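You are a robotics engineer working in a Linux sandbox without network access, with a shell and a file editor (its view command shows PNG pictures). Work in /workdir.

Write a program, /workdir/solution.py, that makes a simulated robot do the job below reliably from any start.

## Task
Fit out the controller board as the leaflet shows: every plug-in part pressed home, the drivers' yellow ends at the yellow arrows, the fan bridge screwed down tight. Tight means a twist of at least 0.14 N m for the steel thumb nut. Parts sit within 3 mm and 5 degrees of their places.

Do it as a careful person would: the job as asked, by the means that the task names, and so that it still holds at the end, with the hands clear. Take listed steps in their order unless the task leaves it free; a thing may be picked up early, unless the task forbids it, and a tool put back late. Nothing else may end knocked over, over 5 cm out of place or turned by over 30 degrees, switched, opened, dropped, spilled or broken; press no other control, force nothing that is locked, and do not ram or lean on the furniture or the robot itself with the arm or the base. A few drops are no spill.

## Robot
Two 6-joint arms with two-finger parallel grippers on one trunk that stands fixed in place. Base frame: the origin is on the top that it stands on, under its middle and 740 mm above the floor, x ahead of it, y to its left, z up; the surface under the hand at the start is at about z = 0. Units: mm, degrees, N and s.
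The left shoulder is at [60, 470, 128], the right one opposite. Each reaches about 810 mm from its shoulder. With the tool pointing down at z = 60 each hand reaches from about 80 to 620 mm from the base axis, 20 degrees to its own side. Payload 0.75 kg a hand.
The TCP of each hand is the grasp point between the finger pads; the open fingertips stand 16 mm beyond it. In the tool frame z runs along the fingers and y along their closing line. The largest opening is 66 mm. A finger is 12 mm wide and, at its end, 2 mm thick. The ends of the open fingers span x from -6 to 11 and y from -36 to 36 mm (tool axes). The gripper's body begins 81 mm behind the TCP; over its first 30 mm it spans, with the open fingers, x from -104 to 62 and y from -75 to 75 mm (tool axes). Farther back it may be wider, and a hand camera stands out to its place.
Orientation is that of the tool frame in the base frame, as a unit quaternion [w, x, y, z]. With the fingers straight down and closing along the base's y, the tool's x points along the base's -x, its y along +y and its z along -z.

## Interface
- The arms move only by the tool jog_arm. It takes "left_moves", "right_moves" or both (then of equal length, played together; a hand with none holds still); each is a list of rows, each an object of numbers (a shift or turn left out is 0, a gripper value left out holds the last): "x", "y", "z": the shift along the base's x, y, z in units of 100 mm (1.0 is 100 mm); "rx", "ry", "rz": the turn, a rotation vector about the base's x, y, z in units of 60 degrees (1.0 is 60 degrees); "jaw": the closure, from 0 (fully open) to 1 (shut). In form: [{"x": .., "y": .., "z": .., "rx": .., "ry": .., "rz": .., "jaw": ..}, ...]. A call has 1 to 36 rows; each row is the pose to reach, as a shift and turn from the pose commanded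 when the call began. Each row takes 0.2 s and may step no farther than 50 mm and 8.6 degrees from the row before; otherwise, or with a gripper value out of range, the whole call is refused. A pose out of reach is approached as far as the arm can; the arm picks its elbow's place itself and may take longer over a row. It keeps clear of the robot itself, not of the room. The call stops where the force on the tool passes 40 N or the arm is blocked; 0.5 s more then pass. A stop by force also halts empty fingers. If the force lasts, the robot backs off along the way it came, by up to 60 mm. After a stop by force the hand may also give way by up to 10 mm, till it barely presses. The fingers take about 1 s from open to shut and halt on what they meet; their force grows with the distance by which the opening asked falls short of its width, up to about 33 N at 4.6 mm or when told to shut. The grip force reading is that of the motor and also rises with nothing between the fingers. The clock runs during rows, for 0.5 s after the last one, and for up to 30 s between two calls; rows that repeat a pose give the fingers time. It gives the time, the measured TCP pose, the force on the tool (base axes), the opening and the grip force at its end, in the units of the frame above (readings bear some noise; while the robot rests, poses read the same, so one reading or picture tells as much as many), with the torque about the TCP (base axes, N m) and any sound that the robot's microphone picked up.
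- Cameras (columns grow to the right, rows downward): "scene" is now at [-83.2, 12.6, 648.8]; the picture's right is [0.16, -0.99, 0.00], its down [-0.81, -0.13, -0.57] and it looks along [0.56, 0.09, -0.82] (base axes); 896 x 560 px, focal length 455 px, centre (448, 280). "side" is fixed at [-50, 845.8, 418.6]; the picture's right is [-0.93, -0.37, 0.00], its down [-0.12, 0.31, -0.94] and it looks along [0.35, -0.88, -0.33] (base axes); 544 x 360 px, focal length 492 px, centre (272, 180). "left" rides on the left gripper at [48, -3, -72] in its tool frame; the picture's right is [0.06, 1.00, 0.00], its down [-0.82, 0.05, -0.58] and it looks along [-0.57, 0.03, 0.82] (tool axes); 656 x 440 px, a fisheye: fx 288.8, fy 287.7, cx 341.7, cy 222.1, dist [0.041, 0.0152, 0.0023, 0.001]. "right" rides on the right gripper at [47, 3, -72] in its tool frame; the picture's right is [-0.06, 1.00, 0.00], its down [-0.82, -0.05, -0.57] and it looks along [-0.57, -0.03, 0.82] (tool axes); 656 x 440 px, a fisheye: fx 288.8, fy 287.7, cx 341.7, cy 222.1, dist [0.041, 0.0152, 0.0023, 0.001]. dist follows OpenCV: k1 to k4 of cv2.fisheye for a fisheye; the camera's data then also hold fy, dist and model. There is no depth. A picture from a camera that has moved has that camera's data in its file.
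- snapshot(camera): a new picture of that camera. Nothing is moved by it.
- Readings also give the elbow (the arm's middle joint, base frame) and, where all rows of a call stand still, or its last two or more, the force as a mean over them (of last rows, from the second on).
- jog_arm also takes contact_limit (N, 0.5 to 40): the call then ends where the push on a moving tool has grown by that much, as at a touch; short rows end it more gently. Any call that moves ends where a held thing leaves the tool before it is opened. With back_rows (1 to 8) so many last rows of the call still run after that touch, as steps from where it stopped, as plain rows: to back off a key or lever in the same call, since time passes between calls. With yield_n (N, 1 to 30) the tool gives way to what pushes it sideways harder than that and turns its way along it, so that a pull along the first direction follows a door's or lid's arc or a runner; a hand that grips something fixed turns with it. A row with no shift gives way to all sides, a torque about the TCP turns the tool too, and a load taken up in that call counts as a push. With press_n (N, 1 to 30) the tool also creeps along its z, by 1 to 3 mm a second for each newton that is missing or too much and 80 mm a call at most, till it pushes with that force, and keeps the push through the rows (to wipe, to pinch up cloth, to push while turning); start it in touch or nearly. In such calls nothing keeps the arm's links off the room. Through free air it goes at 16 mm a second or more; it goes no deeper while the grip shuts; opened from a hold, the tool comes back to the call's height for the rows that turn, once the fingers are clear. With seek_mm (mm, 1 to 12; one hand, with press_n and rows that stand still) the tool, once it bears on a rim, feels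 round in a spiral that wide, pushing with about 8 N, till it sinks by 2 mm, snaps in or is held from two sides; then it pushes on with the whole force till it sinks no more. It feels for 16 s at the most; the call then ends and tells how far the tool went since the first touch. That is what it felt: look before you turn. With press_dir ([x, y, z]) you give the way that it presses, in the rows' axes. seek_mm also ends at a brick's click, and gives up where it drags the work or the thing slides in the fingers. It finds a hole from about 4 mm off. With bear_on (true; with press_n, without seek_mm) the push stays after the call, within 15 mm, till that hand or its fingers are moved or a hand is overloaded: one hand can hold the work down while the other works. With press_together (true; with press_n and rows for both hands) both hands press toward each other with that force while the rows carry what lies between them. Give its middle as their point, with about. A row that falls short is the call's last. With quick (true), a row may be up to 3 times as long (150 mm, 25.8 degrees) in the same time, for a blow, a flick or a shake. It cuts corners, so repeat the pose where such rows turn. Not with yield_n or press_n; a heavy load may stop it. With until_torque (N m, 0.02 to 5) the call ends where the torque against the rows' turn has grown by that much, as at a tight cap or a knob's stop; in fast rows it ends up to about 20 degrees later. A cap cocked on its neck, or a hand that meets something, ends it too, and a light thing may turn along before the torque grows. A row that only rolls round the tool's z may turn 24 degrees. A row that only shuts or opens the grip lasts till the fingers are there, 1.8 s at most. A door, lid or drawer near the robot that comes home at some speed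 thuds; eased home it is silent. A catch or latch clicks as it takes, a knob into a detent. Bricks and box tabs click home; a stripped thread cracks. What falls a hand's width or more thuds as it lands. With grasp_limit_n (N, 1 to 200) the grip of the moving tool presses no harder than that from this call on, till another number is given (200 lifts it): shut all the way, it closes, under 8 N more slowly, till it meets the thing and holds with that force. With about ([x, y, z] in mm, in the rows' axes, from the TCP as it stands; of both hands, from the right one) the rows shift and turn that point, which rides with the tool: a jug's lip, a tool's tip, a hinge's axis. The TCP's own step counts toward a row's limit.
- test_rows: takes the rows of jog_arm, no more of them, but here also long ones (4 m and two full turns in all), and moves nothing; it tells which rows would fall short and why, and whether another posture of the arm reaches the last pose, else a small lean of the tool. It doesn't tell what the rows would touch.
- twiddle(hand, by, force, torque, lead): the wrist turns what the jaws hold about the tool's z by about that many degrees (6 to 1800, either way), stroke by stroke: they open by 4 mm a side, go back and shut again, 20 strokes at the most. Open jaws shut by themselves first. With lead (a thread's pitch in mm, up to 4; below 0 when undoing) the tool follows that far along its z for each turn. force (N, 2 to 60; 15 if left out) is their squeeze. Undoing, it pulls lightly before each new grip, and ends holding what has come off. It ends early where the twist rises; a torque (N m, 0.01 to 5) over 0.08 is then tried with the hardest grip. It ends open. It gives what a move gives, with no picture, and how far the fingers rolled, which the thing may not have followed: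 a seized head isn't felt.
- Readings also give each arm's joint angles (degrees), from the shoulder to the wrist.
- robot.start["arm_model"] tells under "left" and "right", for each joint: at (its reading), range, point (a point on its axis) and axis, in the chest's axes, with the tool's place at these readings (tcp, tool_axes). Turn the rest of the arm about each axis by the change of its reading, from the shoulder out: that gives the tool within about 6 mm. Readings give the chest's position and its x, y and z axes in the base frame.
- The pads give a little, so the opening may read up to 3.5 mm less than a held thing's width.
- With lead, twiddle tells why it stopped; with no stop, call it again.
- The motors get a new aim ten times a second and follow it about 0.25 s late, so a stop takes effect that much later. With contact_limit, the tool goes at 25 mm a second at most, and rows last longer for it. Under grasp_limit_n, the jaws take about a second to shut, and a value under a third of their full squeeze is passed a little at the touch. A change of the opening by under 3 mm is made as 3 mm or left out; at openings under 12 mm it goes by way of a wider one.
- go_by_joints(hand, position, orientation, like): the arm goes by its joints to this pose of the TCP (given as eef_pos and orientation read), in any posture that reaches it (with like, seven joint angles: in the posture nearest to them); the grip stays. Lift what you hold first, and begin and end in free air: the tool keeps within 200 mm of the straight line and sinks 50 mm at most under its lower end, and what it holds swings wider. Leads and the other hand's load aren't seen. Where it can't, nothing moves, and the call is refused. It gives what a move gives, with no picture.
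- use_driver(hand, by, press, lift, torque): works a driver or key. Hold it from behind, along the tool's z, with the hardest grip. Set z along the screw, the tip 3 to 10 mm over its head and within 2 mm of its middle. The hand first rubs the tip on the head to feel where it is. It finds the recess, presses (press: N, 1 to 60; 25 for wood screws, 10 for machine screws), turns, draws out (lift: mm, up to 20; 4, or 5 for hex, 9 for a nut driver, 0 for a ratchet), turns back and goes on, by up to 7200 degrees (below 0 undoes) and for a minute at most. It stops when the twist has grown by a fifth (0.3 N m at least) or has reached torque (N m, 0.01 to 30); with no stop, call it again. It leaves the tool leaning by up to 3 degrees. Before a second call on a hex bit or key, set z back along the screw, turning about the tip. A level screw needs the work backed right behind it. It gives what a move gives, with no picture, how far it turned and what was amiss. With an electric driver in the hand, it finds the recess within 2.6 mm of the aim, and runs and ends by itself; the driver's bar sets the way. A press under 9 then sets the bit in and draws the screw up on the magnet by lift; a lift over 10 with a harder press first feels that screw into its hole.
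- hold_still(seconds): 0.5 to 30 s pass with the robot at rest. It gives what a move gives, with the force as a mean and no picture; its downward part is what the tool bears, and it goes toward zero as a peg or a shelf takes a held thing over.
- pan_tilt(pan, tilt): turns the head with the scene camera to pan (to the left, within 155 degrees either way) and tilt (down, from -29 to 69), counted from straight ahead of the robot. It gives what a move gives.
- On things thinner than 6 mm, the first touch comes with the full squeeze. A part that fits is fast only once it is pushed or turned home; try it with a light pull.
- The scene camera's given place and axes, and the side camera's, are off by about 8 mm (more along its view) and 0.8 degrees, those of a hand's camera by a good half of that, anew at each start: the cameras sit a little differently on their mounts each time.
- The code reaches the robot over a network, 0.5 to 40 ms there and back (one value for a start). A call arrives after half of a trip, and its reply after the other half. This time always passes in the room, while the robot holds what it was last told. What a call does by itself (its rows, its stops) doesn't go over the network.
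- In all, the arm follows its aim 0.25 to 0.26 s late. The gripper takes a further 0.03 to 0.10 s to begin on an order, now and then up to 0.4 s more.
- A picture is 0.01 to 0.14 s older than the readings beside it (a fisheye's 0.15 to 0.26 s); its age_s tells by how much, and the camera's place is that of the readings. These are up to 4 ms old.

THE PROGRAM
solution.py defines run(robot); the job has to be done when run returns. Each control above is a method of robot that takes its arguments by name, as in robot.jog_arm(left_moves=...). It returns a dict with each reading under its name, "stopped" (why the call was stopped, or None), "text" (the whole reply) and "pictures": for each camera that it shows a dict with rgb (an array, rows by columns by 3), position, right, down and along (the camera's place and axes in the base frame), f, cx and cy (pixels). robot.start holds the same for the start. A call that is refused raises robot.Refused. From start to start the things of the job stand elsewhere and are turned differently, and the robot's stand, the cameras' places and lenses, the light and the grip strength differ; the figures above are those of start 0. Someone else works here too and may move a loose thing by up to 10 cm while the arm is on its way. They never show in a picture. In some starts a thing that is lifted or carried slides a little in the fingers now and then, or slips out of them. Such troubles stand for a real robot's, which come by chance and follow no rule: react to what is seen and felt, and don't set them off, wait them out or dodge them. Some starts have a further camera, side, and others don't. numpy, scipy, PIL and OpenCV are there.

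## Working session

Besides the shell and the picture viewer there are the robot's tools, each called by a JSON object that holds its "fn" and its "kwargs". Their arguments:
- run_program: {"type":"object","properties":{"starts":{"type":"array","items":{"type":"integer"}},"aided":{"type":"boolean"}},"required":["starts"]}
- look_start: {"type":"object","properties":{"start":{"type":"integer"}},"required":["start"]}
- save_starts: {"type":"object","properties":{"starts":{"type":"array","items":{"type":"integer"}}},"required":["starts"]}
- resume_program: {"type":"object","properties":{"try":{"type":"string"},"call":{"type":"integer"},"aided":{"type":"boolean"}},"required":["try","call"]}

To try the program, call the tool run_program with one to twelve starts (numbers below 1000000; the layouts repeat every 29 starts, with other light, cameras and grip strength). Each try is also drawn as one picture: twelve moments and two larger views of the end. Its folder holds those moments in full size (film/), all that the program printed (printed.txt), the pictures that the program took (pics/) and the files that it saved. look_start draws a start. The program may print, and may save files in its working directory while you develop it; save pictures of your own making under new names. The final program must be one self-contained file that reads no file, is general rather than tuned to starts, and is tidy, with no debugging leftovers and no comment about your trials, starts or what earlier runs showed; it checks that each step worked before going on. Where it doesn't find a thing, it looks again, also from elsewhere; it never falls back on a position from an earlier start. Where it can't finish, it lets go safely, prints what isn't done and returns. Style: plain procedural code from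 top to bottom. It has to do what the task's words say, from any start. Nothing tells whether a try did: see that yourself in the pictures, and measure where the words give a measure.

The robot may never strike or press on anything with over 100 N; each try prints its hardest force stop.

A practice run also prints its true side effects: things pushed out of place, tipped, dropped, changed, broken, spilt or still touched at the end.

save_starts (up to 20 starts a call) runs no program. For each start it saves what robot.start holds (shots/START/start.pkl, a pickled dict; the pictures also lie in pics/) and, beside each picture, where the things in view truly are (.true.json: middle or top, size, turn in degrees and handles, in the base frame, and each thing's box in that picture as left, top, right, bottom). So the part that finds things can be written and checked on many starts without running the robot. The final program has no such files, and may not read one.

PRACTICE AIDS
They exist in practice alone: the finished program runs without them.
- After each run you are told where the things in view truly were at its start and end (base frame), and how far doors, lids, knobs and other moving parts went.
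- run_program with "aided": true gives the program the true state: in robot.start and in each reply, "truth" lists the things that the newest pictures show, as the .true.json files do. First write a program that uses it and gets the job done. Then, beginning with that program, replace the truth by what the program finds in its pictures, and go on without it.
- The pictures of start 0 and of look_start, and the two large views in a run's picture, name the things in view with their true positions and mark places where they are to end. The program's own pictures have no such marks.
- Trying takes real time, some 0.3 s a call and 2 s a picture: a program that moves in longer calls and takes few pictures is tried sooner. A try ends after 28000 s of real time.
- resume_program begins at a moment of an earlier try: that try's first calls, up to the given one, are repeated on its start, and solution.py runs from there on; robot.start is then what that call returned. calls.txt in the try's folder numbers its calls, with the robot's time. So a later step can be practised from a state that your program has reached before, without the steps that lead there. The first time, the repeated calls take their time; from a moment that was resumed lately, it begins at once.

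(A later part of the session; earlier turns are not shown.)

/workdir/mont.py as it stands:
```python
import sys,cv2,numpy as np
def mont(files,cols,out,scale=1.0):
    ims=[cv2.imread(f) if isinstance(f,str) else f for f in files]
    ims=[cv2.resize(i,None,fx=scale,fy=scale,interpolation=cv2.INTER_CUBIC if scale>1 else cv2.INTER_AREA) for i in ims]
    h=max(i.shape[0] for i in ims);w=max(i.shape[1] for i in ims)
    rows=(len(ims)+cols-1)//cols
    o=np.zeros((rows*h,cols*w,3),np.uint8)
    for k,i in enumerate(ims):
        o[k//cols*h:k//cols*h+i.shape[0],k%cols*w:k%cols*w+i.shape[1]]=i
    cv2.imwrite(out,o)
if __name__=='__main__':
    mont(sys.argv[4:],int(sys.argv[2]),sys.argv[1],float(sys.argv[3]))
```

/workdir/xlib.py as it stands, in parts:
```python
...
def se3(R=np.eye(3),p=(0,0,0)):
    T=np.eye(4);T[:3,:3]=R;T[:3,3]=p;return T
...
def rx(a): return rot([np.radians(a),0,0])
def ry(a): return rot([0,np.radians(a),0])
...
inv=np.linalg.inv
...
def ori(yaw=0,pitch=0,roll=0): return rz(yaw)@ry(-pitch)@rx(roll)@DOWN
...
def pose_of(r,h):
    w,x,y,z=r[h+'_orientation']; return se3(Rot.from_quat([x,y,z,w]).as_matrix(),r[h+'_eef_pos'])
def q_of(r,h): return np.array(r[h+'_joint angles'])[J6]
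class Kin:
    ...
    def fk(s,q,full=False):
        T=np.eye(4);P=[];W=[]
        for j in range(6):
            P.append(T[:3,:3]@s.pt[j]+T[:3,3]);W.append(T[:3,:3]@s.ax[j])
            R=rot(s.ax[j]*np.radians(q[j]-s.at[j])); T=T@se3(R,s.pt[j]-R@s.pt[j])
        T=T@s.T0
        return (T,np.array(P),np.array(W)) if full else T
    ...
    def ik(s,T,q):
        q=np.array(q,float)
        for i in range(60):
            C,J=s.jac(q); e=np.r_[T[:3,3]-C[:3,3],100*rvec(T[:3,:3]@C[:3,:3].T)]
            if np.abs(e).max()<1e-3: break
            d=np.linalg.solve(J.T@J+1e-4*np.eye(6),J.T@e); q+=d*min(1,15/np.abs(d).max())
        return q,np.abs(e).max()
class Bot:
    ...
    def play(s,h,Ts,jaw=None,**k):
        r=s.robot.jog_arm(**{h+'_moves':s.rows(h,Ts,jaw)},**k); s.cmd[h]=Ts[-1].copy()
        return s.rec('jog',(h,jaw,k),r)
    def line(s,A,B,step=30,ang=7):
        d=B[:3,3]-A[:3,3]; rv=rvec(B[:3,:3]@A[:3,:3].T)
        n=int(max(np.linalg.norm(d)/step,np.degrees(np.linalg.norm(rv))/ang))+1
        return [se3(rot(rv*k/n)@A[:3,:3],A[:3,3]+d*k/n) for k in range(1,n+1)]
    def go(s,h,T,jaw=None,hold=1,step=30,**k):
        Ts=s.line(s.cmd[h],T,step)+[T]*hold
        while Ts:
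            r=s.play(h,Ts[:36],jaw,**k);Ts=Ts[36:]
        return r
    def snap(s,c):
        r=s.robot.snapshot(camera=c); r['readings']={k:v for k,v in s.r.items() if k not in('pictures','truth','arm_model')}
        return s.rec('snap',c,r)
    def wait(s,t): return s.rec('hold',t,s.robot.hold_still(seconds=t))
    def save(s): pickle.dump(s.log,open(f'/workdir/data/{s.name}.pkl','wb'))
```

```bash
cd /workdir; cat $(ls -d runs/*|tail -1)/printed.txt | cut -c1-150
```

```text
home           t=3.0 dq [ 0.32 -0.92  1.5  -0.5  -0.23  0.73] dp [-5.   4.7 -0.9] F [-2.7, 3.7, 0.2] fk-read [-0.21 -0.09 -0.25]
wait           t=4.5 dq [ 0.29 -0.88  1.41 -0.42 -0.26  0.68] dp [-4.7  4.2 -0.7] F [-2.8, 3.6, -0.3] fk-read [ 0.09 -0.26  0.04]
wait           t=6.0 dq [ 0.34 -0.87  1.39 -0.51 -0.33  0.76] dp [-4.5  3.9 -0.7] F [-1.9, 3.1, -0.6] fk-read [-0.11  0.04  0.04]
wait           t=7.5 dq [ 0.36 -0.82  1.31 -0.51 -0.29  0.78] dp [-4.4  3.6 -0.6] F [-1.6, 2.7, 0.7] fk-read [-0.4  -0.49 -0.27]
j0 3           t=8.2 dq [ 0.2  -0.8   1.33 -0.51 -0.33  0.63] dp [-3.33  4.53 -0.9 ] F [-3.9, 4.3, 0.0] fk-read [ 0.03 -0.09  0.03]
j0 0           t=9.0 dq [ 0.6  -0.74  1.02 -0.51 -0.09  0.67] dp [-5.1  1.9  0.2] F [-3.2, 3.6, 0.2] fk-read [-0.01 -0.05 -0.1 ]
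  wait         t=11.0 dq [ 0.5  -0.7   0.95 -0.51 -0.06  0.68] dp [-4.4  2.2  0.3] F [-3.7, 3.5, 0.9] fk-read [-0.07 -0.02  0.29]
j0 -3          t=11.7 dq [ 0.49 -0.64  0.81 -0.51  0.02  0.66] dp [-4.13  1.65  0.6 ] F [-2.2, 2.4, -0.2] fk-read [-0.1  -0.06 -0.22]
j0 0           t=12.5 dq [-0.16 -0.7   0.97 -0.6  -0.16  0.4 ] dp [-0.6  5.3  0.2] F [-2.8, 3.2, 1.2] fk-read [-0.28  0.18 -0.31]
  wait         t=14.5 dq [-0.1  -0.67  0.93 -0.6  -0.14  0.46] dp [-0.8  4.9  0.2] F [-2.1, 1.6, 0.7] fk-read [-0.23 -0.29  0.18]
j1 3           t=15.3 dq [-0.11 -1.13  0.92 -0.55 -0.17  0.22] dp [-0.55  4.4   3.59] F [0.6, 0.4, 2.9] fk-read [-0.25 -0.06 -0.22]
j1 0           t=16.1 dq [-0.05  1.5   0.86 -0.57 -0.06  0.28] dp [ -2.    5.5 -14.6] F [0.4, -0.3, -3.7] fk-read [-0.18 -0.1  -0.34]
  wait         t=18.1 dq [-0.05  1.35  0.8  -0.58 -0.02  0.28] dp [ -1.8   5.3 -13.3] F [1.9, -1.3, -1.8] fk-read [ 0.33 -0.21  0.22]
j1 -3          t=18.8 dq [-0.02  1.33  0.8  -0.57 -0.07  0.18] dp [ -1.31   4.48 -13.36] F [0.6, -1.2, -2.8] fk-read [-0.21 -0.37  0.05]
j1 0           t=19.6 dq [ 0.05 -0.93  0.68 -0.54 -0.05  0.24] dp [-1.   3.2  3.2] F [-2.2, 2.1, 1.4] fk-read [-0.15 -0.55 -0.23]
  wait         t=21.6 dq [ 0.16 -0.66  0.68 -0.7  -0.15  0.41] dp [-1.   2.9  1.3] F [-2.5, 2.3, -0.6] fk-read [-0.12 -0.29  0.06]
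j2 3           t=22.4 dq [ 0.09 -0.69  0.15 -0.56 -0.16  0.42] dp [1.04 0.65 3.93] F [1.5, -0.9, 3.6] fk-read [-0.26 -0.1  -0.28]
j2 0           t=23.1 dq [ 0.12 -0.55  0.87 -0.68 -0.12  0.48] dp [-1.6  3.9 -0.4] F [-4.3, 4.6, -0.6] fk-read [-0.26  0.02  0.09]
  wait         t=25.1 dq [ 0.13 -0.54  0.8  -0.69 -0.22  0.39] dp [-1.2  3.3 -0.1] F [-4.1, 2.7, -0.2] fk-read [ 0.03 -0.14  0.06]
j2 -3          t=25.9 dq [ 0.1  -0.49  0.74 -0.42  0.09  0.36] dp [-2.23  3.38 -0.27] F [-4.9, 4.3, -1.3] fk-read [ 0.06 -0.73  0.16]
j2 0           t=26.6 dq [ 0.14 -0.42 -0.29 -0.56  0.09  0.45] dp [ 1.6 -0.5  4.4] F [1.0, -0.5, 2.5] fk-read [-0.03  0.12 -0.03]
  wait         t=28.6 dq [ 0.11 -0.44  0.02 -0.46  0.04  0.39] dp [0.5 0.5 3. ] F [0.4, -0.7, 1.3] fk-read [-0.16 -0.56  0.39]
j3 3           t=29.3 dq [ 0.25 -0.45  0.13 -1.11  0.05  0.72] dp [0.89 1.8  2.36] F [1.0, -1.8, 1.9] fk-read [-0.29 -0.78  0.39]
j3 0           t=30.1 dq [ 0.29 -0.4   0.13 -0.19 -0.04  0.71] dp [-1.3 -0.7  2.2] F [0.1, -1.2, 2.9] fk-read [-0.37 -0.13 -0.51]
  wait         t=32.1 dq [ 0.27 -0.37  0.18 -0.28 -0.04  0.6 ] dp [-1.2 -0.2  1.7] F [0.6, -1.6, 2.4] fk-read [-0.22 -0.41 -0.01]
j3 -3          t=32.8 dq [ 0.22 -0.38  0.25 -0.23 -0.1   0.58] dp [-1.11  0.04  1.46] F [0.7, -0.7, 2.5] fk-read [-0.12  0.18 -0.22]
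j3 0           t=33.5 dq [ 0.26 -0.31  0.16 -0.88  0.03  0.58] dp [0.2 1.3 1.4] F [-0.3, -1.5, 1.4] fk-read [-0.27 -0.   -0.18]
  wait         t=35.5 dq [ 0.24 -0.32  0.3  -0.61 -0.03  0.58] dp [-0.7  1.2  0.8] F [1.0, -0.7, 1.2] fk-read [-0.46 -0.15 -0.08]
j4 3           t=36.3 dq [ 0.29 -0.33  0.32 -0.7  -0.51  0.65] dp [0.4  0.03 0.73] F [0.8, -1.6, 0.9] fk-read [-0.34 -0.22 -0.09]
j4 0           t=37.0 dq [ 0.27 -0.39  0.42 -0.5   0.32  0.67] dp [-2.3  2.2  0.7] F [1.3, -0.9, 2.4] fk-read [-0.03 -0.32  0.02]
  wait         t=39.0 dq [ 0.27 -0.34  0.42 -0.5   0.26  0.67] dp [-2.2  2.1  0.3] F [0.5, 0.1, 1.2] fk-read [ 0.26  0.39 -0.06]
j4 -3          t=39.8 dq [ 0.24 -0.28  0.4  -0.6   0.4   0.69] dp [-2.1   2.67 -0.07] F [0.4, 0.2, 2.0] fk-read [0.11 0.24 0.23]
j4 0           t=40.5 dq [ 0.23 -0.24  0.32 -0.61 -0.13  0.68] dp [-0.5  1.1  0.1] F [-1.7, 1.0, -1.1] fk-read [-0.56 -0.17  0.14]
  wait         t=42.5 dq [ 0.25 -0.28  0.4  -0.61 -0.17  0.7 ] dp [-0.8  1.2  0. ] F [-0.5, 1.7, 0.6] fk-read [-0.16 -0.37  0.02]
j5 3           t=43.3 dq [ 0.2  -0.23  0.36 -0.52 -0.09  0.14] dp [-0.8   1.29 -0.1 ] F [0.7, -0.8, 1.3] fk-read [-0.52 -0.06 -0.37]
j5 0           t=44.0 dq [ 0.21 -0.24  0.39 -0.52 -0.12  0.86] dp [-0.9  1.3 -0.2] F [-1.6, 1.0, -0.9] fk-read [-0.42 -0.07 -0.27]
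  wait         t=46.0 dq [ 0.22 -0.23  0.37 -0.52 -0.11  0.75] dp [-0.9  1.2 -0.2] F [-1.4, 2.1, -0.5] fk-read [-0.06 -0.37  0.22]
j5 -3          t=46.7 dq [ 0.26 -0.28  0.46 -0.61 -0.24  0.97] dp [-0.9   1.21 -0.3 ] F [-1.4, 1.9, 0.6] fk-read [-0.07 -0.38  0.32]
j5 0           t=47.5 dq [ 0.3  -0.22  0.38 -0.69 -0.12  0.32] dp [-0.9  1.2 -0.3] F [0.2, 1.4, -0.1] fk-read [-0.07 -0.37  0.32]
  wait         t=49.5 dq [ 0.31 -0.24  0.45 -0.69 -0.17  0.34] dp [-1.1  1.3 -0.5] F [-1.3, 0.6, -0.7] fk-read [ 0.13 -0.47  0.52]
j0 0.1         t=50.2 dq [ 0.21 -0.24  0.45 -0.69 -0.17  0.45] dp [-0.58  1.77 -0.5 ] F [-1.1, 2.1, 0.2] fk-read [ 0.14 -0.47  0.52]
j0 0.2         t=51.0 dq [ 0.11 -0.19  0.38 -0.6  -0.07  0.53] dp [-0.25  2.04 -0.5 ] F [-0.1, 1.3, 0.0] fk-read [ 0.34 -0.27  0.52]
j0 0.3         t=51.7 dq [ 0.25 -0.2   0.43 -0.6  -0.12  0.65] dp [-1.03  1.51 -0.7 ] F [-0.8, 0.7, -0.6] fk-read [ 0.03 -0.64  0.02]
j0 0.4         t=52.4 dq [ 0.17 -0.2   0.43 -0.6  -0.12  0.67] dp [-0.6   1.88 -0.7 ] F [-0.8, 1.8, -0.2] fk-read [-0.1  -0.28  0.02]
j0 0.6         t=53.1 dq [ 0.25 -0.18  0.39 -0.6  -0.09  0.72] dp [-0.94  1.41 -0.6 ] F [0.4, 1.4, -0.2] fk-read [-0.27 -0.27 -0.08]
j0 0.8         t=53.9 dq [ 0.21 -0.23  0.43 -0.6  -0.09  0.77] dp [-0.89  1.74 -0.5 ] F [-0.8, 2.7, -0.4] fk-read [-0.33 -0.6  -0.18]
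j0 1.0         t=54.6 dq [ 0.3  -0.18  0.39 -0.68  0.    0.75] dp [-1.22  1.57 -0.6 ] F [-2.1, 2.7, -1.2] fk-read [-0.21 -0.16 -0.08]
j0 1.2         t=55.3 dq [ 0.26 -0.18  0.35 -0.68  0.04  0.79] dp [-0.96  1.69 -0.4 ] F [-1.5, 2.3, -0.2] fk-read [ 0.06  0.18 -0.28]
j0 1.1         t=56.0 dq [ 0.37 -0.17  0.33 -0.68  0.05  0.8 ] dp [-1.49  1.13 -0.4 ] F [-2.2, 2.4, 0.1] fk-read [-0.47 -0.18 -0.28]
j0 1.0         t=56.8 dq [ 0.47 -0.17  0.33 -0.68  0.05  0.69] dp [-2.02  0.67 -0.4 ] F [-1.5, 0.5, 0.1] fk-read [-0.47 -0.18 -0.28]
j0 0.8         t=57.5 dq [ 0.52 -0.16  0.35 -0.68  0.01  0.53] dp [-2.29  0.44 -0.6 ] F [-0.8, 0.3, -0.3] fk-read [-0.21  0.04 -0.08]
j0 0.6         t=58.2 dq [ 0.47 -0.14  0.33 -0.6  -0.07  0.6 ] dp [-1.94  0.21 -0.6 ] F [1.7, -2.1, 1.0] fk-read [-0.29  0.04 -0.09]
j0 0.4         t=58.9 dq [ 0.42 -0.1   0.3  -0.51  0.    0.43] dp [-2.    0.28 -0.7 ] F [-0.4, 1.1, 0.3] fk-read [-0.24 -0.04  0.01]
j0 0.2         t=59.7 dq [ 0.31 -0.14  0.35 -0.43 -0.1   0.32] dp [-1.55  0.54 -0.7 ] F [-1.0, 0.0, -0.1] fk-read [-0.16  0.16  0.01]
j0 0           t=60.4 dq [ 0.46 -0.16  0.37 -0.43 -0.11  0.27] dp [-2.4 -0.1 -0.7] F [-0.2, 0.4, 0.8] fk-read [-0.36 -0.14  0.01]
j0 -0.2        t=61.1 dq [ 0.37 -0.21  0.46 -0.43 -0.15  0.33] dp [-2.15  0.55 -0.8 ] F [-1.2, -0.3, -0.4] fk-read [-0.09 -0.34  0.11]
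j0 -0.4        t=61.8 dq [ 0.51 -0.21  0.47 -0.43 -0.15  0.38] dp [-2.89 -0.09 -0.8 ] F [-0.3, 1.2, 0.2] fk-read [-0.39 -0.64  0.11]
j0 0           t=62.6 dq [ 0.1  -0.22  0.5  -0.43 -0.18  0.6 ] dp [-0.8  1.9 -0.9] F [-0.6, 1.3, -0.1] fk-read [-0.39 -0.74  0.21]
j1 0.1         t=63.3 dq [ 0.27 -0.27  0.43 -0.51 -0.07  0.8 ] dp [-1.47  1.26 -0.2 ] F [-1.8, 1.3, 0.8] fk-read [-0.22 -0.61  0.21]
j1 0.2         t=64.0 dq [ 0.27 -0.37  0.43 -0.51 -0.07  0.8 ] dp [-1.43  1.23  0.51] F [-0.9, -0.1, 0.5] fk-read [-0.22 -0.61  0.21]
j1 0.3         t=64.7 dq [ 0.28 -0.45  0.41 -0.51 -0.06  0.81] dp [-1.4   1.09  1.21] F [-0.5, 0.0, 1.1] fk-read [ 0.03 -0.29  0.22]
j1 0.4         t=65.5 dq [ 0.24 -0.57  0.46 -0.43 -0.18  0.74] dp [-1.26  0.95  1.82] F [-0.5, -0.2, 1.1] fk-read [-0.11 -0.15 -0.38]
j1 0.6         t=66.2 dq [ 0.28 -0.47  0.3  -0.49  0.08  0.8 ] dp [-1.39  0.97  1.83] F [-3.1, 3.1, -0.1] fk-read [-0.21  0.09 -0.38]
j1 0.8         t=66.9 dq [ 0.28 -0.64  0.34 -0.49  0.01  0.8 ] dp [-1.31  0.88  2.83] F [-2.5, 0.9, 0.8] fk-read [-0.21  0.09  0.02]
j1 1.0         t=67.7 dq [ 0.27 -0.79  0.3  -0.49  0.01  0.79] dp [-1.03  0.69  4.14] F [-0.5, -0.2, 1.7] fk-read [-0.41  0.19  0.12]
j1 1.2         t=68.4 dq [ 0.24 -0.66  0.3  -0.47  0.01  0.76] dp [-0.95  0.8   3.25] F [-1.8, 1.9, 0.0] fk-read [-0.33 -0.11 -0.39]
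j1 1.1         t=69.1 dq [ 0.28 -0.49  0.25 -0.55  0.06  0.82] dp [-0.99  0.85  2.24] F [-1.5, 2.3, 1.5] fk-read [-0.33 -0.11 -0.09]
j1 1.0         t=69.8 dq [ 0.28 -0.39  0.25 -0.55  0.06  0.82] dp [-1.03  0.89  1.54] F [-1.1, 1.3, -0.1] fk-read [-0.33 -0.11 -0.09]
j1 0.8         t=70.5 dq [ 0.27 -0.2   0.28 -0.55  0.04  0.82] dp [-1.11  1.08  0.03] F [0.8, -0.2, 0.2] fk-read [-0.33 -0.21  0.01]
j1 0.6         t=71.3 dq [ 0.28 -0.    0.31 -0.55  0.02  0.83] dp [-1.29  1.17 -1.47] F [-1.2, 0.7, 0.5] fk-read [-0.23 -0.21  0.11]
j1 0.4         t=72.0 dq [ 0.27  0.24  0.26 -0.54  0.19  0.81] dp [-1.56  1.55 -2.88] F [1.6, -1.6, 0.9] fk-read [-0.26 -0.25  0.11]
j1 0.2         t=72.7 dq [ 0.28  0.46  0.26 -0.54  0.16  0.71] dp [-1.63  1.53 -4.49] F [1.5, -1.6, -1.0] fk-read [-0.26 -0.15  0.31]
j1 0           t=73.4 dq [ 0.29  0.64  0.27 -0.54  0.17  0.72] dp [-1.8  1.6 -5.8] F [-1.0, 0.5, -1.4] fk-read [-0.16 -0.15  0.21]
j1 -0.2        t=74.1 dq [ 0.31  0.79  0.32 -0.46  0.09  0.82] dp [-2.16  1.37 -7.11] F [-0.5, -0.3, -1.8] fk-read [-0.1  -0.06  0.11]
j1 -0.4        t=74.9 dq [ 0.28  0.99  0.3  -0.46  0.11  0.68] dp [-2.02  1.54 -8.42] F [0.6, -1.2, -1.4] fk-read [-0.3  -0.16  0.01]
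j1 0           t=75.6 dq [ 0.28  0.54  0.36 -0.38  0.02  0.65] dp [-2.1  1.2 -5.5] F [1.8, -2.5, 0.3] fk-read [-0.34 -0.18 -0.09]
j2 0.1         t=76.3 dq [ 0.26  0.53  0.25 -0.38  0.04  0.63] dp [-1.64  0.9  -4.91] F [-0.5, -0.3, -1.5] fk-read [-0.44 -0.28 -0.19]
j2 0.2         t=77.0 dq [ 0.27  0.5   0.15 -0.38  0.06  0.64] dp [-1.38  0.5  -4.22] F [1.7, -0.9, 0.1] fk-read [-0.34 -0.28 -0.39]
j2 0.3         t=77.8 dq [ 0.27  0.51  0.06 -0.38  0.05  0.64] dp [-1.02  0.1  -3.84] F [2.6, -3.4, 1.0] fk-read [-0.34 -0.28 -0.29]
j2 0.4         t=78.5 dq [ 0.28  0.54  0.14 -0.37 -0.01  0.64] dp [-1.26  0.3  -4.45] F [2.5, -3.2, 1.0] fk-read [-0.24 -0.32 -0.16]
j2 0.6         t=79.4 dq [ 0.3   0.53  0.35 -0.44 -0.16  0.7 ] dp [-1.63  0.79 -5.39] F [1.7, -3.4, 0.0] fk-read [-0.12 -0.03 -0.17]
j2 0.8         t=80.1 dq [ 0.29  0.52  0.17 -0.44 -0.16  0.69] dp [-0.91  0.09 -4.42] F [3.4, -3.8, 0.3] fk-read [-0.08 -0.18  0.53]
j2 1.0         t=80.8 dq [ 0.25  0.53  0.31 -0.42 -0.19  0.63] dp [-1.18  0.78 -5.16] F [2.4, -2.8, 0.1] fk-read [-0.31 -0.29  0.32]
j2 1.2         t=81.6 dq [ 0.29  0.48  0.48 -0.49 -0.27  0.7 ] dp [-1.64  1.27 -5.61] F [3.0, -3.5, 0.1] fk-read [ 0.01 -0.62  0.3 ]
j2 1.1         t=82.3 dq [ 0.27  0.47  0.58 -0.49 -0.25  0.57] dp [-1.91  1.77 -5.98] F [-0.5, 0.4, -1.9] fk-read [-0.32 -0.45  0.21]
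j2 1.0         t=83.0 dq [ 0.27  0.46  0.67 -0.49 -0.23  0.57] dp [-2.28  2.18 -6.36] F [-0.3, 1.0, -1.8] fk-read [-0.32 -0.45  0.11]
j2 0.8         t=83.7 dq [ 0.22  0.46  0.66 -0.4   0.05  0.49] dp [-2.91  2.89 -6.32] F [-1.8, 2.0, -1.7] fk-read [-0.14 -0.66  0.07]
j2 0.6         t=84.5 dq [ 0.29  0.44  0.79 -0.58 -0.01  0.62] dp [-3.13  3.29 -6.79] F [0.1, 0.4, -0.2] fk-read [-0.03 -0.46  0.04]
j2 0.4         t=85.2 dq [ 0.3   0.44  0.89 -0.59 -0.08  0.64] dp [-3.36  3.5  -7.35] F [-1.4, 2.2, -1.7] fk-read [-0.17 -0.27  0.12]
j2 0.2         t=85.9 dq [ 0.26  0.41  0.84 -0.52 -0.05  0.57] dp [-3.18  3.4  -6.92] F [-2.6, 2.0, -1.7] fk-read [-0.2  -0.34  0.15]
j2 0           t=86.6 dq [ 0.29  0.44  0.87 -0.61  0.02  0.64] dp [-3.4  3.7 -7.3] F [-1.7, 1.6, -1.8] fk-read [-0.09 -0.03  0.03]
j2 -0.2        t=87.3 dq [ 0.29  0.44  0.71 -0.54  0.13  0.6 ] dp [-3.22  3.2  -6.58] F [-1.9, 2.8, -3.0] fk-read [ 0.1   0.04 -0.24]
j2 -0.4        t=88.1 dq [ 0.29  0.44  0.76 -0.72  0.14  0.67] dp [-2.93  3.79 -6.76] F [-1.2, 2.1, -1.6] fk-read [-0.17 -0.57 -0.08]
j2 0           t=88.8 dq [ 0.24  0.41  0.37 -0.47  0.05  0.52] dp [-1.7  1.7 -4.7] F [-0.1, -1.6, -0.1] fk-read [-0.22 -0.29 -0.19]
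```

```bash
cd /workdir; cat >> xlib.py <<'E'
BAND=np.array([0.4,1.15,0.7,0.5,0.5,0.45])
def dither(b,h,T,amps=(1.9,-1.7,1.5,-1.35,1.2,-1.05,0.9,-0.75,0),jaw=None):
    K=b.kin[h]; q,_=K.ik(T,q_of(b.r,h))
    Ts=b.line(b.cmd[h],T)+[K.fk(q+a*BAND) for a in amps]
    while Ts:
        r=b.play(h,Ts[:36],jaw);Ts=Ts[36:]
    return r
CAM=np.array([48,0,-72.]);LOOK=np.array([-0.57,0,0.82])
def view_pose(target,dist,yaw,pitch,side=0,up=20):
    R=ori(yaw,pitch); d=ry(up)@LOOK; d=R@(rx(side)@d)
    return se3(R,np.array(target)-d*dist-R@CAM)
E
cat > solution.py <<'E'
import sys; sys.path.insert(0,'/workdir')
from xlib import *
def run(robot):
    b=Bot(robot,'views1'); h='left'; K=b.kin[h]
    def rep(tag):
        r=b.r; q=q_of(r,h); qc,_=K.ik(b.cmd[h],q); P=pose_of(r,h); qp,_=K.ik(P,q)
        print('%-8s'%(tag),'dq',qp-qc,'dp',P[:3,3]-b.cmd[h][:3,3])
    T0=se3(ori(),[310,170,110]); b.go(h,T0)
    q0,_=K.ik(T0,q_of(b.r,h))
    for s in (1,-1,1,-1):
        b.go(h,K.fk(q0+3*s),hold=0); dither(b,h,T0); rep(f'd{s}'); b.wait(0.5); b.snap(h)
    for s in (1,-1):
        b.go(h,K.fk(q0+3*s),hold=0); b.go(h,T0); rep(f'n{s}'); b.wait(0.5); b.snap(h)
    C=np.array([285,170,10.])
    for yaw in (0,60,-60,-120,-180):
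        for pitch in (0,-25,25):
            if abs(yaw)>100 and pitch>0: continue
            T=view_pose(C,215,yaw,pitch,up=22)
            q,e=K.ik(T,q_of(b.r,h))
            if e>0.01 or (q<K.rng[:,0]+3).any() or (q>K.rng[:,1]-3).any(): print('skip',yaw,pitch,q); continue
            dither(b,h,T); rep(f'{yaw},{pitch}'); b.snap(h)
    b.go(h,se3(ori(-90),[300,170,150]));b.go(h,se3(ori(0),[300,170,150]))
    for x in (240,280,320):
        for y in (115,170,225):
            for pitch in (-25,5):
                T=view_pose([x,y,15],155,0,pitch,up=25)
                dither(b,h,T); b.snap(h)
    b.save()
E
```

```text
(no output)
```

{"fn": "run_program", "kwargs": {"starts": [1]}}

```text
start 1: the program crashed; ended at 4 s after 3 calls; force stops 0; side effects: none; picture: runs/006_start1/film.png
truly, at the start (base frame, mm): fan bridge middle [422.0, 173.0, 23.0], turned 85.0 degrees; stepper driver middle [316.0, 340.0, 14.0], turned -158.0 degrees; stepper driver middle [97.0, 223.0, 12.0], turned 127.0 degrees; stepper driver middle [395.0, 363.0, 12.0], turned -7.0 degrees; stepper driver middle [344.0, 292.0, 12.0], turned -91.0 degrees; red fuse middle [423.0, 31.0, 3.0], turned -165.0 degrees; blue fuse middle [164.0, 169.0, 3.0], turned 81.0 degrees; grey relay middle [408.0, -65.0, 8.0], turned -76.0 degrees; memory stick middle [268.0, -34.0, 28.0], turned -90.0 degrees; green terminal plug middle [312.0, 56.0, 6.0], turned -74.0 degrees; orange terminal plug middle [244.0, 20.0, 12.0], turned -7.0 degrees; black terminal plug middle [368.0, 23.0, 11.0], turned -94.0 degrees; steel thumb nut middle [476.0, 336.0, 7.0], turned -36.0 degrees; steel thumb nut middle [277.0, 300.0, 13.0], turned 25.0 degrees; red scrap tray middle [295.0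, 472.0, 12.0], turned -90.0 degrees; driver holder middle [290.0, 348.0, 6.0], turned -90.0 degrees
truly, at the end (base frame, mm): fan bridge middle [422.0, 173.0, 23.0], turned 85.0 degrees; stepper driver middle [316.0, 340.0, 14.0], turned -158.0 degrees; stepper driver middle [97.0, 223.0, 12.0], turned 127.0 degrees; stepper driver middle [395.0, 363.0, 12.0], turned -7.0 degrees; stepper driver middle [344.0, 292.0, 12.0], turned -91.0 degrees; red fuse middle [423.0, 31.0, 3.0], turned -165.0 degrees; blue fuse middle [164.0, 169.0, 3.0], turned 81.0 degrees; grey relay middle [408.0, -65.0, 8.0], turned -76.0 degrees; memory stick middle [268.0, -34.0, 28.0], turned -90.0 degrees; green terminal plug middle [312.0, 56.0, 6.0], turned -74.0 degrees; orange terminal plug middle [244.0, 20.0, 12.0], turned -7.0 degrees; black terminal plug middle [368.0, 23.0, 11.0], turned -94.0 degrees; steel thumb nut middle [476.0, 336.0, 7.0], turned -36.0 degrees; steel thumb nut middle [277.0, 300.0, 13.0], turned 25.0 degrees; bridge rest middle [416.0, 182.0, 6.0], turned -101.0 degrees; plug holder middle [290.0, -8.0, 8.0], turned -90.0 degrees
Traceback (most recent call last):
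  File "solution.py", line 11, in run
    b.go(h,K.fk(q0+3*s),hold=0); dither(b,h,T0); rep(f'd{s}'); b.wait(0.5); b.snap(h)
                                 ~~~~~~^^^^^^^^
  File "/workdir/xlib.py", line 83, in dither
    r=b.play(h,Ts[:36],jaw);Ts=Ts[36:]
  File "/workdir/xlib.py", line 62, in play
    r=s.robot.jog_arm(**{h+'_moves':s.rows(h,Ts,jaw)},**k); s.cmd[h]=Ts[-1].copy()
Refused: row 4 steps farther than a row can; nothing moved
```

```bash
cd /workdir; sed -i 's/^BAND=.*/BAND=np.array([0.4,1.15,-0.7,0.5,-0.5,0.45])/' xlib.py
```

```text
(no output)
```

{"fn": "run_program", "kwargs": {"starts": [1]}}

```text
start 1: the program ran to its end; ended at 144 s after 89 calls; force stops 0; side effects: none; picture: runs/007_start1/film.png
truly, at the start (base frame, mm): fan bridge middle [422.0, 173.0, 23.0], turned 85.0 degrees; stepper driver middle [316.0, 340.0, 14.0], turned -158.0 degrees; stepper driver middle [97.0, 223.0, 12.0], turned 127.0 degrees; stepper driver middle [395.0, 363.0, 12.0], turned -7.0 degrees; stepper driver middle [344.0, 292.0, 12.0], turned -91.0 degrees; red fuse middle [423.0, 31.0, 3.0], turned -165.0 degrees; blue fuse middle [164.0, 169.0, 3.0], turned 81.0 degrees; grey relay middle [408.0, -65.0, 8.0], turned -76.0 degrees; memory stick middle [268.0, -34.0, 28.0], turned -90.0 degrees; green terminal plug middle [312.0, 56.0, 6.0], turned -74.0 degrees; orange terminal plug middle [244.0, 20.0, 12.0], turned -7.0 degrees; black terminal plug middle [368.0, 23.0, 11.0], turned -94.0 degrees; steel thumb nut middle [476.0, 336.0, 7.0], turned -36.0 degrees; steel thumb nut middle [277.0, 300.0, 13.0], turned 25.0 degrees; red scrap tray middle [295.0, 472.0, 12.0], turned -90.0 degrees; driver holder middle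 [290.0, 348.0, 6.0], turned -90.0 degrees
truly, at the end (base frame, mm): fan bridge middle [422.0, 173.0, 23.0], turned 85.0 degrees; stepper driver middle [316.0, 340.0, 14.0], turned -158.0 degrees; stepper driver middle [97.0, 223.0, 12.0], turned 127.0 degrees; stepper driver middle [395.0, 363.0, 12.0], turned -7.0 degrees; stepper driver middle [344.0, 292.0, 12.0], turned -91.0 degrees; red fuse middle [423.0, 31.0, 3.0], turned -165.0 degrees; blue fuse middle [164.0, 169.0, 3.0], turned 81.0 degrees; grey relay middle [408.0, -65.0, 8.0], turned -76.0 degrees; memory stick middle [268.0, -34.0, 28.0], turned -90.0 degrees; green terminal plug middle [312.0, 56.0, 6.0], turned -74.0 degrees; orange terminal plug middle [244.0, 20.0, 12.0], turned -7.0 degrees; black terminal plug middle [368.0, 23.0, 11.0], turned -94.0 degrees; steel thumb nut middle [476.0, 336.0, 7.0], turned -36.0 degrees; steel thumb nut middle [277.0, 300.0, 13.0], turned 25.0 degrees; bridge rest middle [416.0, 182.0, 6.0], turned -101.0 degrees; driver holder middle [290.0, 348.0, 6.0], turned -90.0 degrees
d1       dq [ 0.28  0.84  0.51 -0.57 -0.16  0.37] dp [-1.6  1.9 -8.2]
d-1      dq [ 0.37  0.4   0.41 -0.68  0.15  0.49] dp [-2.   2.  -4.7]
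d1       dq [ 0.29  0.98  0.2  -0.48  0.09  0.34] dp [-1.4  1.1 -7.6]
d-1      dq [ 0.22  0.41  0.8  -0.42 -0.2   0.37] dp [-2.5  2.8 -6.7]
n1       dq [ 0.31  1.24  0.82 -0.44  0.42  0.58] dp [ -4.6   4.5 -12.3]
n-1      dq [ 0.17 -0.68 -0.01 -0.61 -0.23  0.27] dp [ 1.3 -0.3  4.7]
0,0      dq [ 0.15  0.77  0.21 -0.52  0.08  0.28] dp [-0.02  1.3  -6.07]
0,-25    dq [ 0.07  0.23  0.24 -0.51  0.02  0.38] dp [-0.23  1.7  -3.02]
0,25     dq [ 0.54  0.43  0.21 -0.58  0.9   0.38] dp [-1.62  2.7  -2.88]
60,0     dq [ 0.53  0.86 -0.19 -0.91  1.08  0.91] dp [-1.81  1.84 -4.57]
60,-25   dq [ 0.28  0.54 -0.09 -1.11  0.72  1.01] dp [-1.92  2.6  -4.12]
60,25    dq [ 0.26  1.3  -0.27 -0.52  0.98 -0.26] dp [-0.66  1.35 -6.28]
-60,0    dq [-0.17  0.7   0.34  0.31 -0.04 -0.09] dp [-0.71  1.06 -6.27]
-60,-25  dq [-0.1   0.37  0.38  0.17 -0.13  0.03] dp [-0.42  0.9  -4.42]
-60,25   dq [-0.24 -0.07  0.3   0.28  0.21 -0.46] dp [-0.96  1.95 -1.68]
-120,0   dq [-0.42  0.7   0.05  0.67  0.49 -0.58] dp [-0.69  1.66 -4.77]
-120,-25 dq [-0.31  0.6  -0.25  0.73  0.6  -0.57] dp [-0.78  1.2  -3.32]
-180,0   dq [-0.44  1.35 -0.74  0.66  1.76 -0.6 ] dp [-0.78  2.1  -4.97]
-180,-25 dq [-0.36  0.62 -0.4   1.34  1.18 -1.27] dp [-1.67  2.8  -3.32]
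```

```bash
cd /workdir; cat >> xlib.py <<'E'
def load(name):
    L=pickle.load(open(f'/workdir/data/{name}.pkl','rb')); V=[]
    for kind,args,r,cmd in L:
        if kind=='snap':
            p=dict(r['pictures'][args]); p['cam']=args; p['r']=r['readings']; p['truth']=r.get('truth'); p['cmd']=cmd
            p['T']=cam_T(p); V.append(p)
    return L[0][2],V,L
def cam_T(p):
    return se3(Rot.from_matrix(np.array([p['right'],p['down'],p['along']]).T).as_matrix(),p['position'])
def proj(p,X):
    X=np.asarray(X,float)
    if 'dist' not in p: return X[...,:2]/X[...,2:]*p['f']+[p['cx'],p['cy']]
    r=np.hypot(X[...,0],X[...,1])+1e-9; t=np.arctan2(r,X[...,2]); k=p['dist']; t2=t*t
    d=t*(1+t2*(k[0]+t2*(k[1]+t2*(k[2]+t2*k[3]))))/r
    return np.stack([X[...,0]*d*p['f']+p['cx'],X[...,1]*d*p['fy']+p['cy']],-1)
def rays(p,uv):
    uv=np.asarray(uv,float); x=(uv[...,0]-p['cx'])/p['f']; y=(uv[...,1]-p['cy'])/p.get('fy',p['f'])
    if 'dist' not in p:
        d=np.stack([x,y,np.ones_like(x)],-1); return d/np.linalg.norm(d,axis=-1,keepdims=True)
    d=np.hypot(x,y)+1e-9; t=d.copy(); k=p['dist']
    for i in range(12):
        t2=t*t; t=d/(1+t2*(k[0]+t2*(k[1]+t2*(k[2]+t2*k[3]))))
    return np.stack([np.sin(t)*x/d,np.sin(t)*y/d,np.cos(t)],-1)
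def xf(T,X): return np.asarray(X,float)@T[:3,:3].T+T[:3,3]
def ortho(p,T,x0,x1,y0,y1,z,s,interp=cv2.INTER_CUBIC):
    "T: camera pose in the plane's frame; picture has x to the right, y up"
    X,Y=np.meshgrid(x0+(np.arange(int((x1-x0)*s))+.5)/s,y1-(np.arange(int((y1-y0)*s))+.5)/s)
    uv=proj(p,xf(inv(T),np.stack([X,Y,np.full_like(X,z)],-1))).astype(np.float32)
    return cv2.remap(p['rgb'],uv[...,0],uv[...,1],interp)
def bgr(a): return np.ascontiguousarray(a[...,::-1])
E
python3 - <<'E'
from xlib import *
from mont import mont
s,V,L=load('views1'); print(len(V))
print({k:v for k,v in V[0].items() if k in('f','fy','cx','cy','dist','age_s')})
mont([bgr(V[i]['rgb']) for i in (6,7,8,9,12,15,17,18,19,21,22,28)],3,'v/m1.png')
E
```

```text
37
{'f': 288.8, 'cx': 341.7, 'cy': 222.1, 'fy': 287.7, 'dist': array([0.04, 0.02, 0.  , 0.  ]), 'age_s': 0.22}
```

View /workdir/v/m1.png

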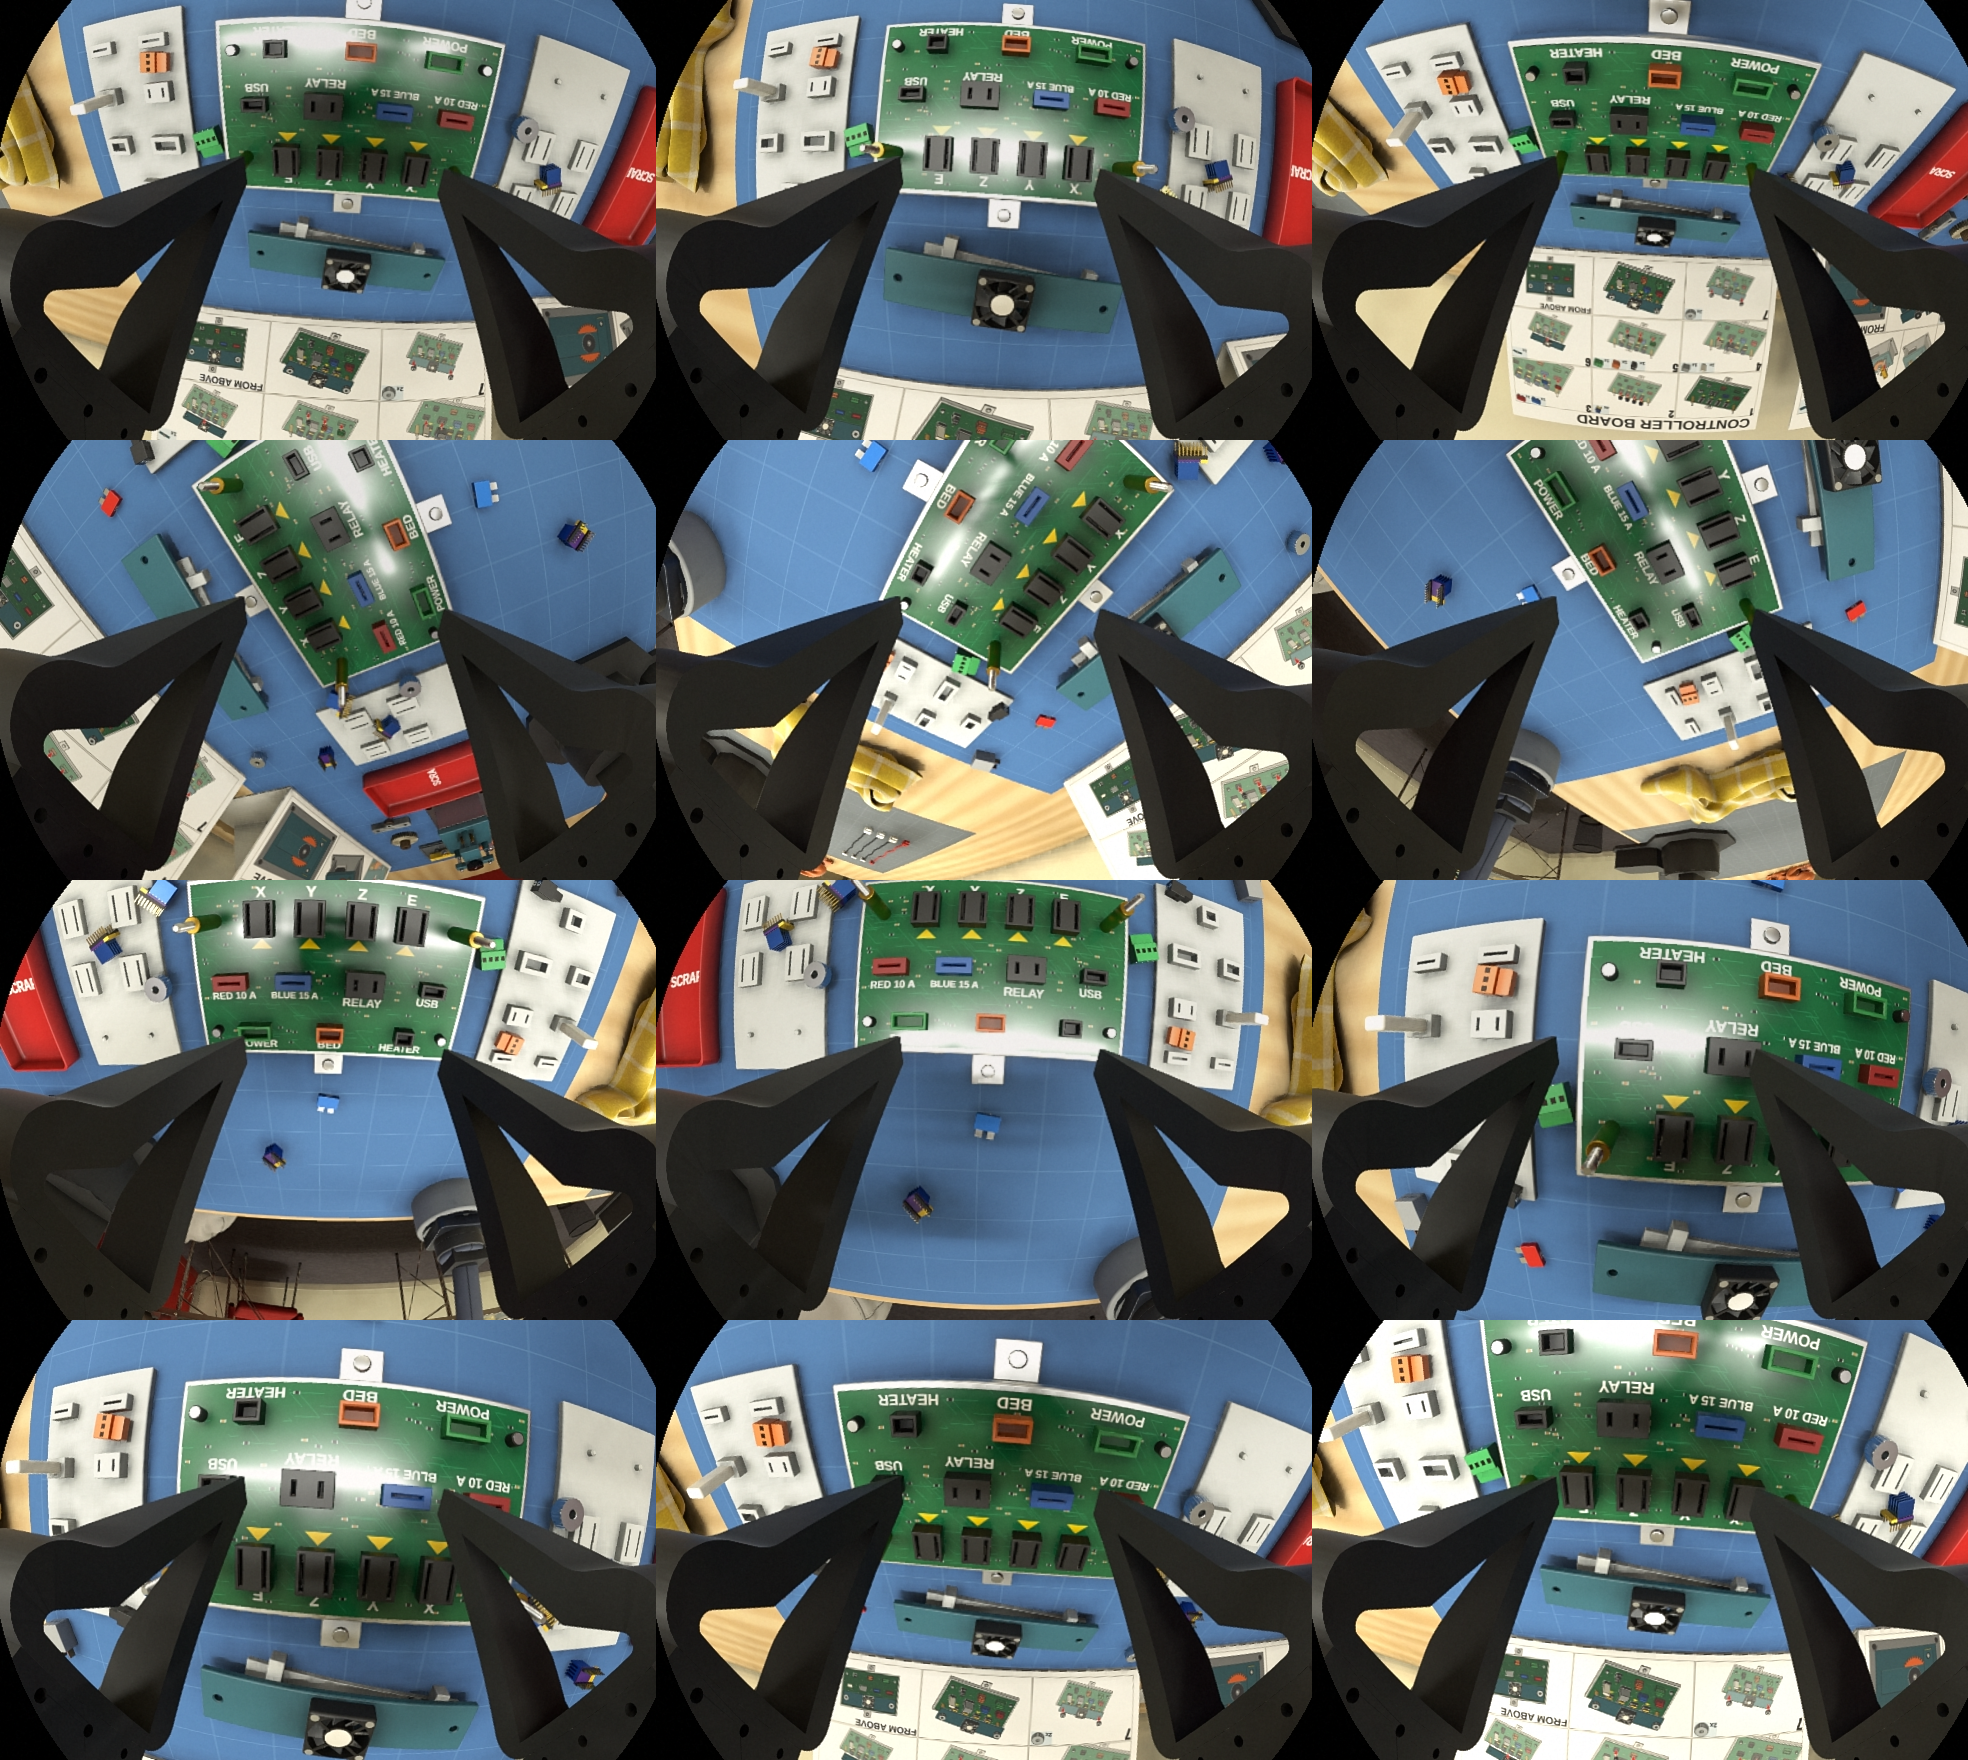

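```bash
cd /workdir; python3 - <<'E'
from xlib import *
from mont import mont
s,V,L=load('views1')
o=[]
for i in (6,7,9,12,17,18):
    a=ortho(V[i],V[i]['T'],50,550,-100,450,0,1.2)
    for x in range(50,551,50): a[:8,min(599,int((x-50)*1.2))]=255
    for y in range(-100,451,50): a[min(659,int((450-y)*1.2)),:8]=255
    o.append(bgr(a))
mont(o,3,'v/m1.png')
E
```

```text
(no output)
```

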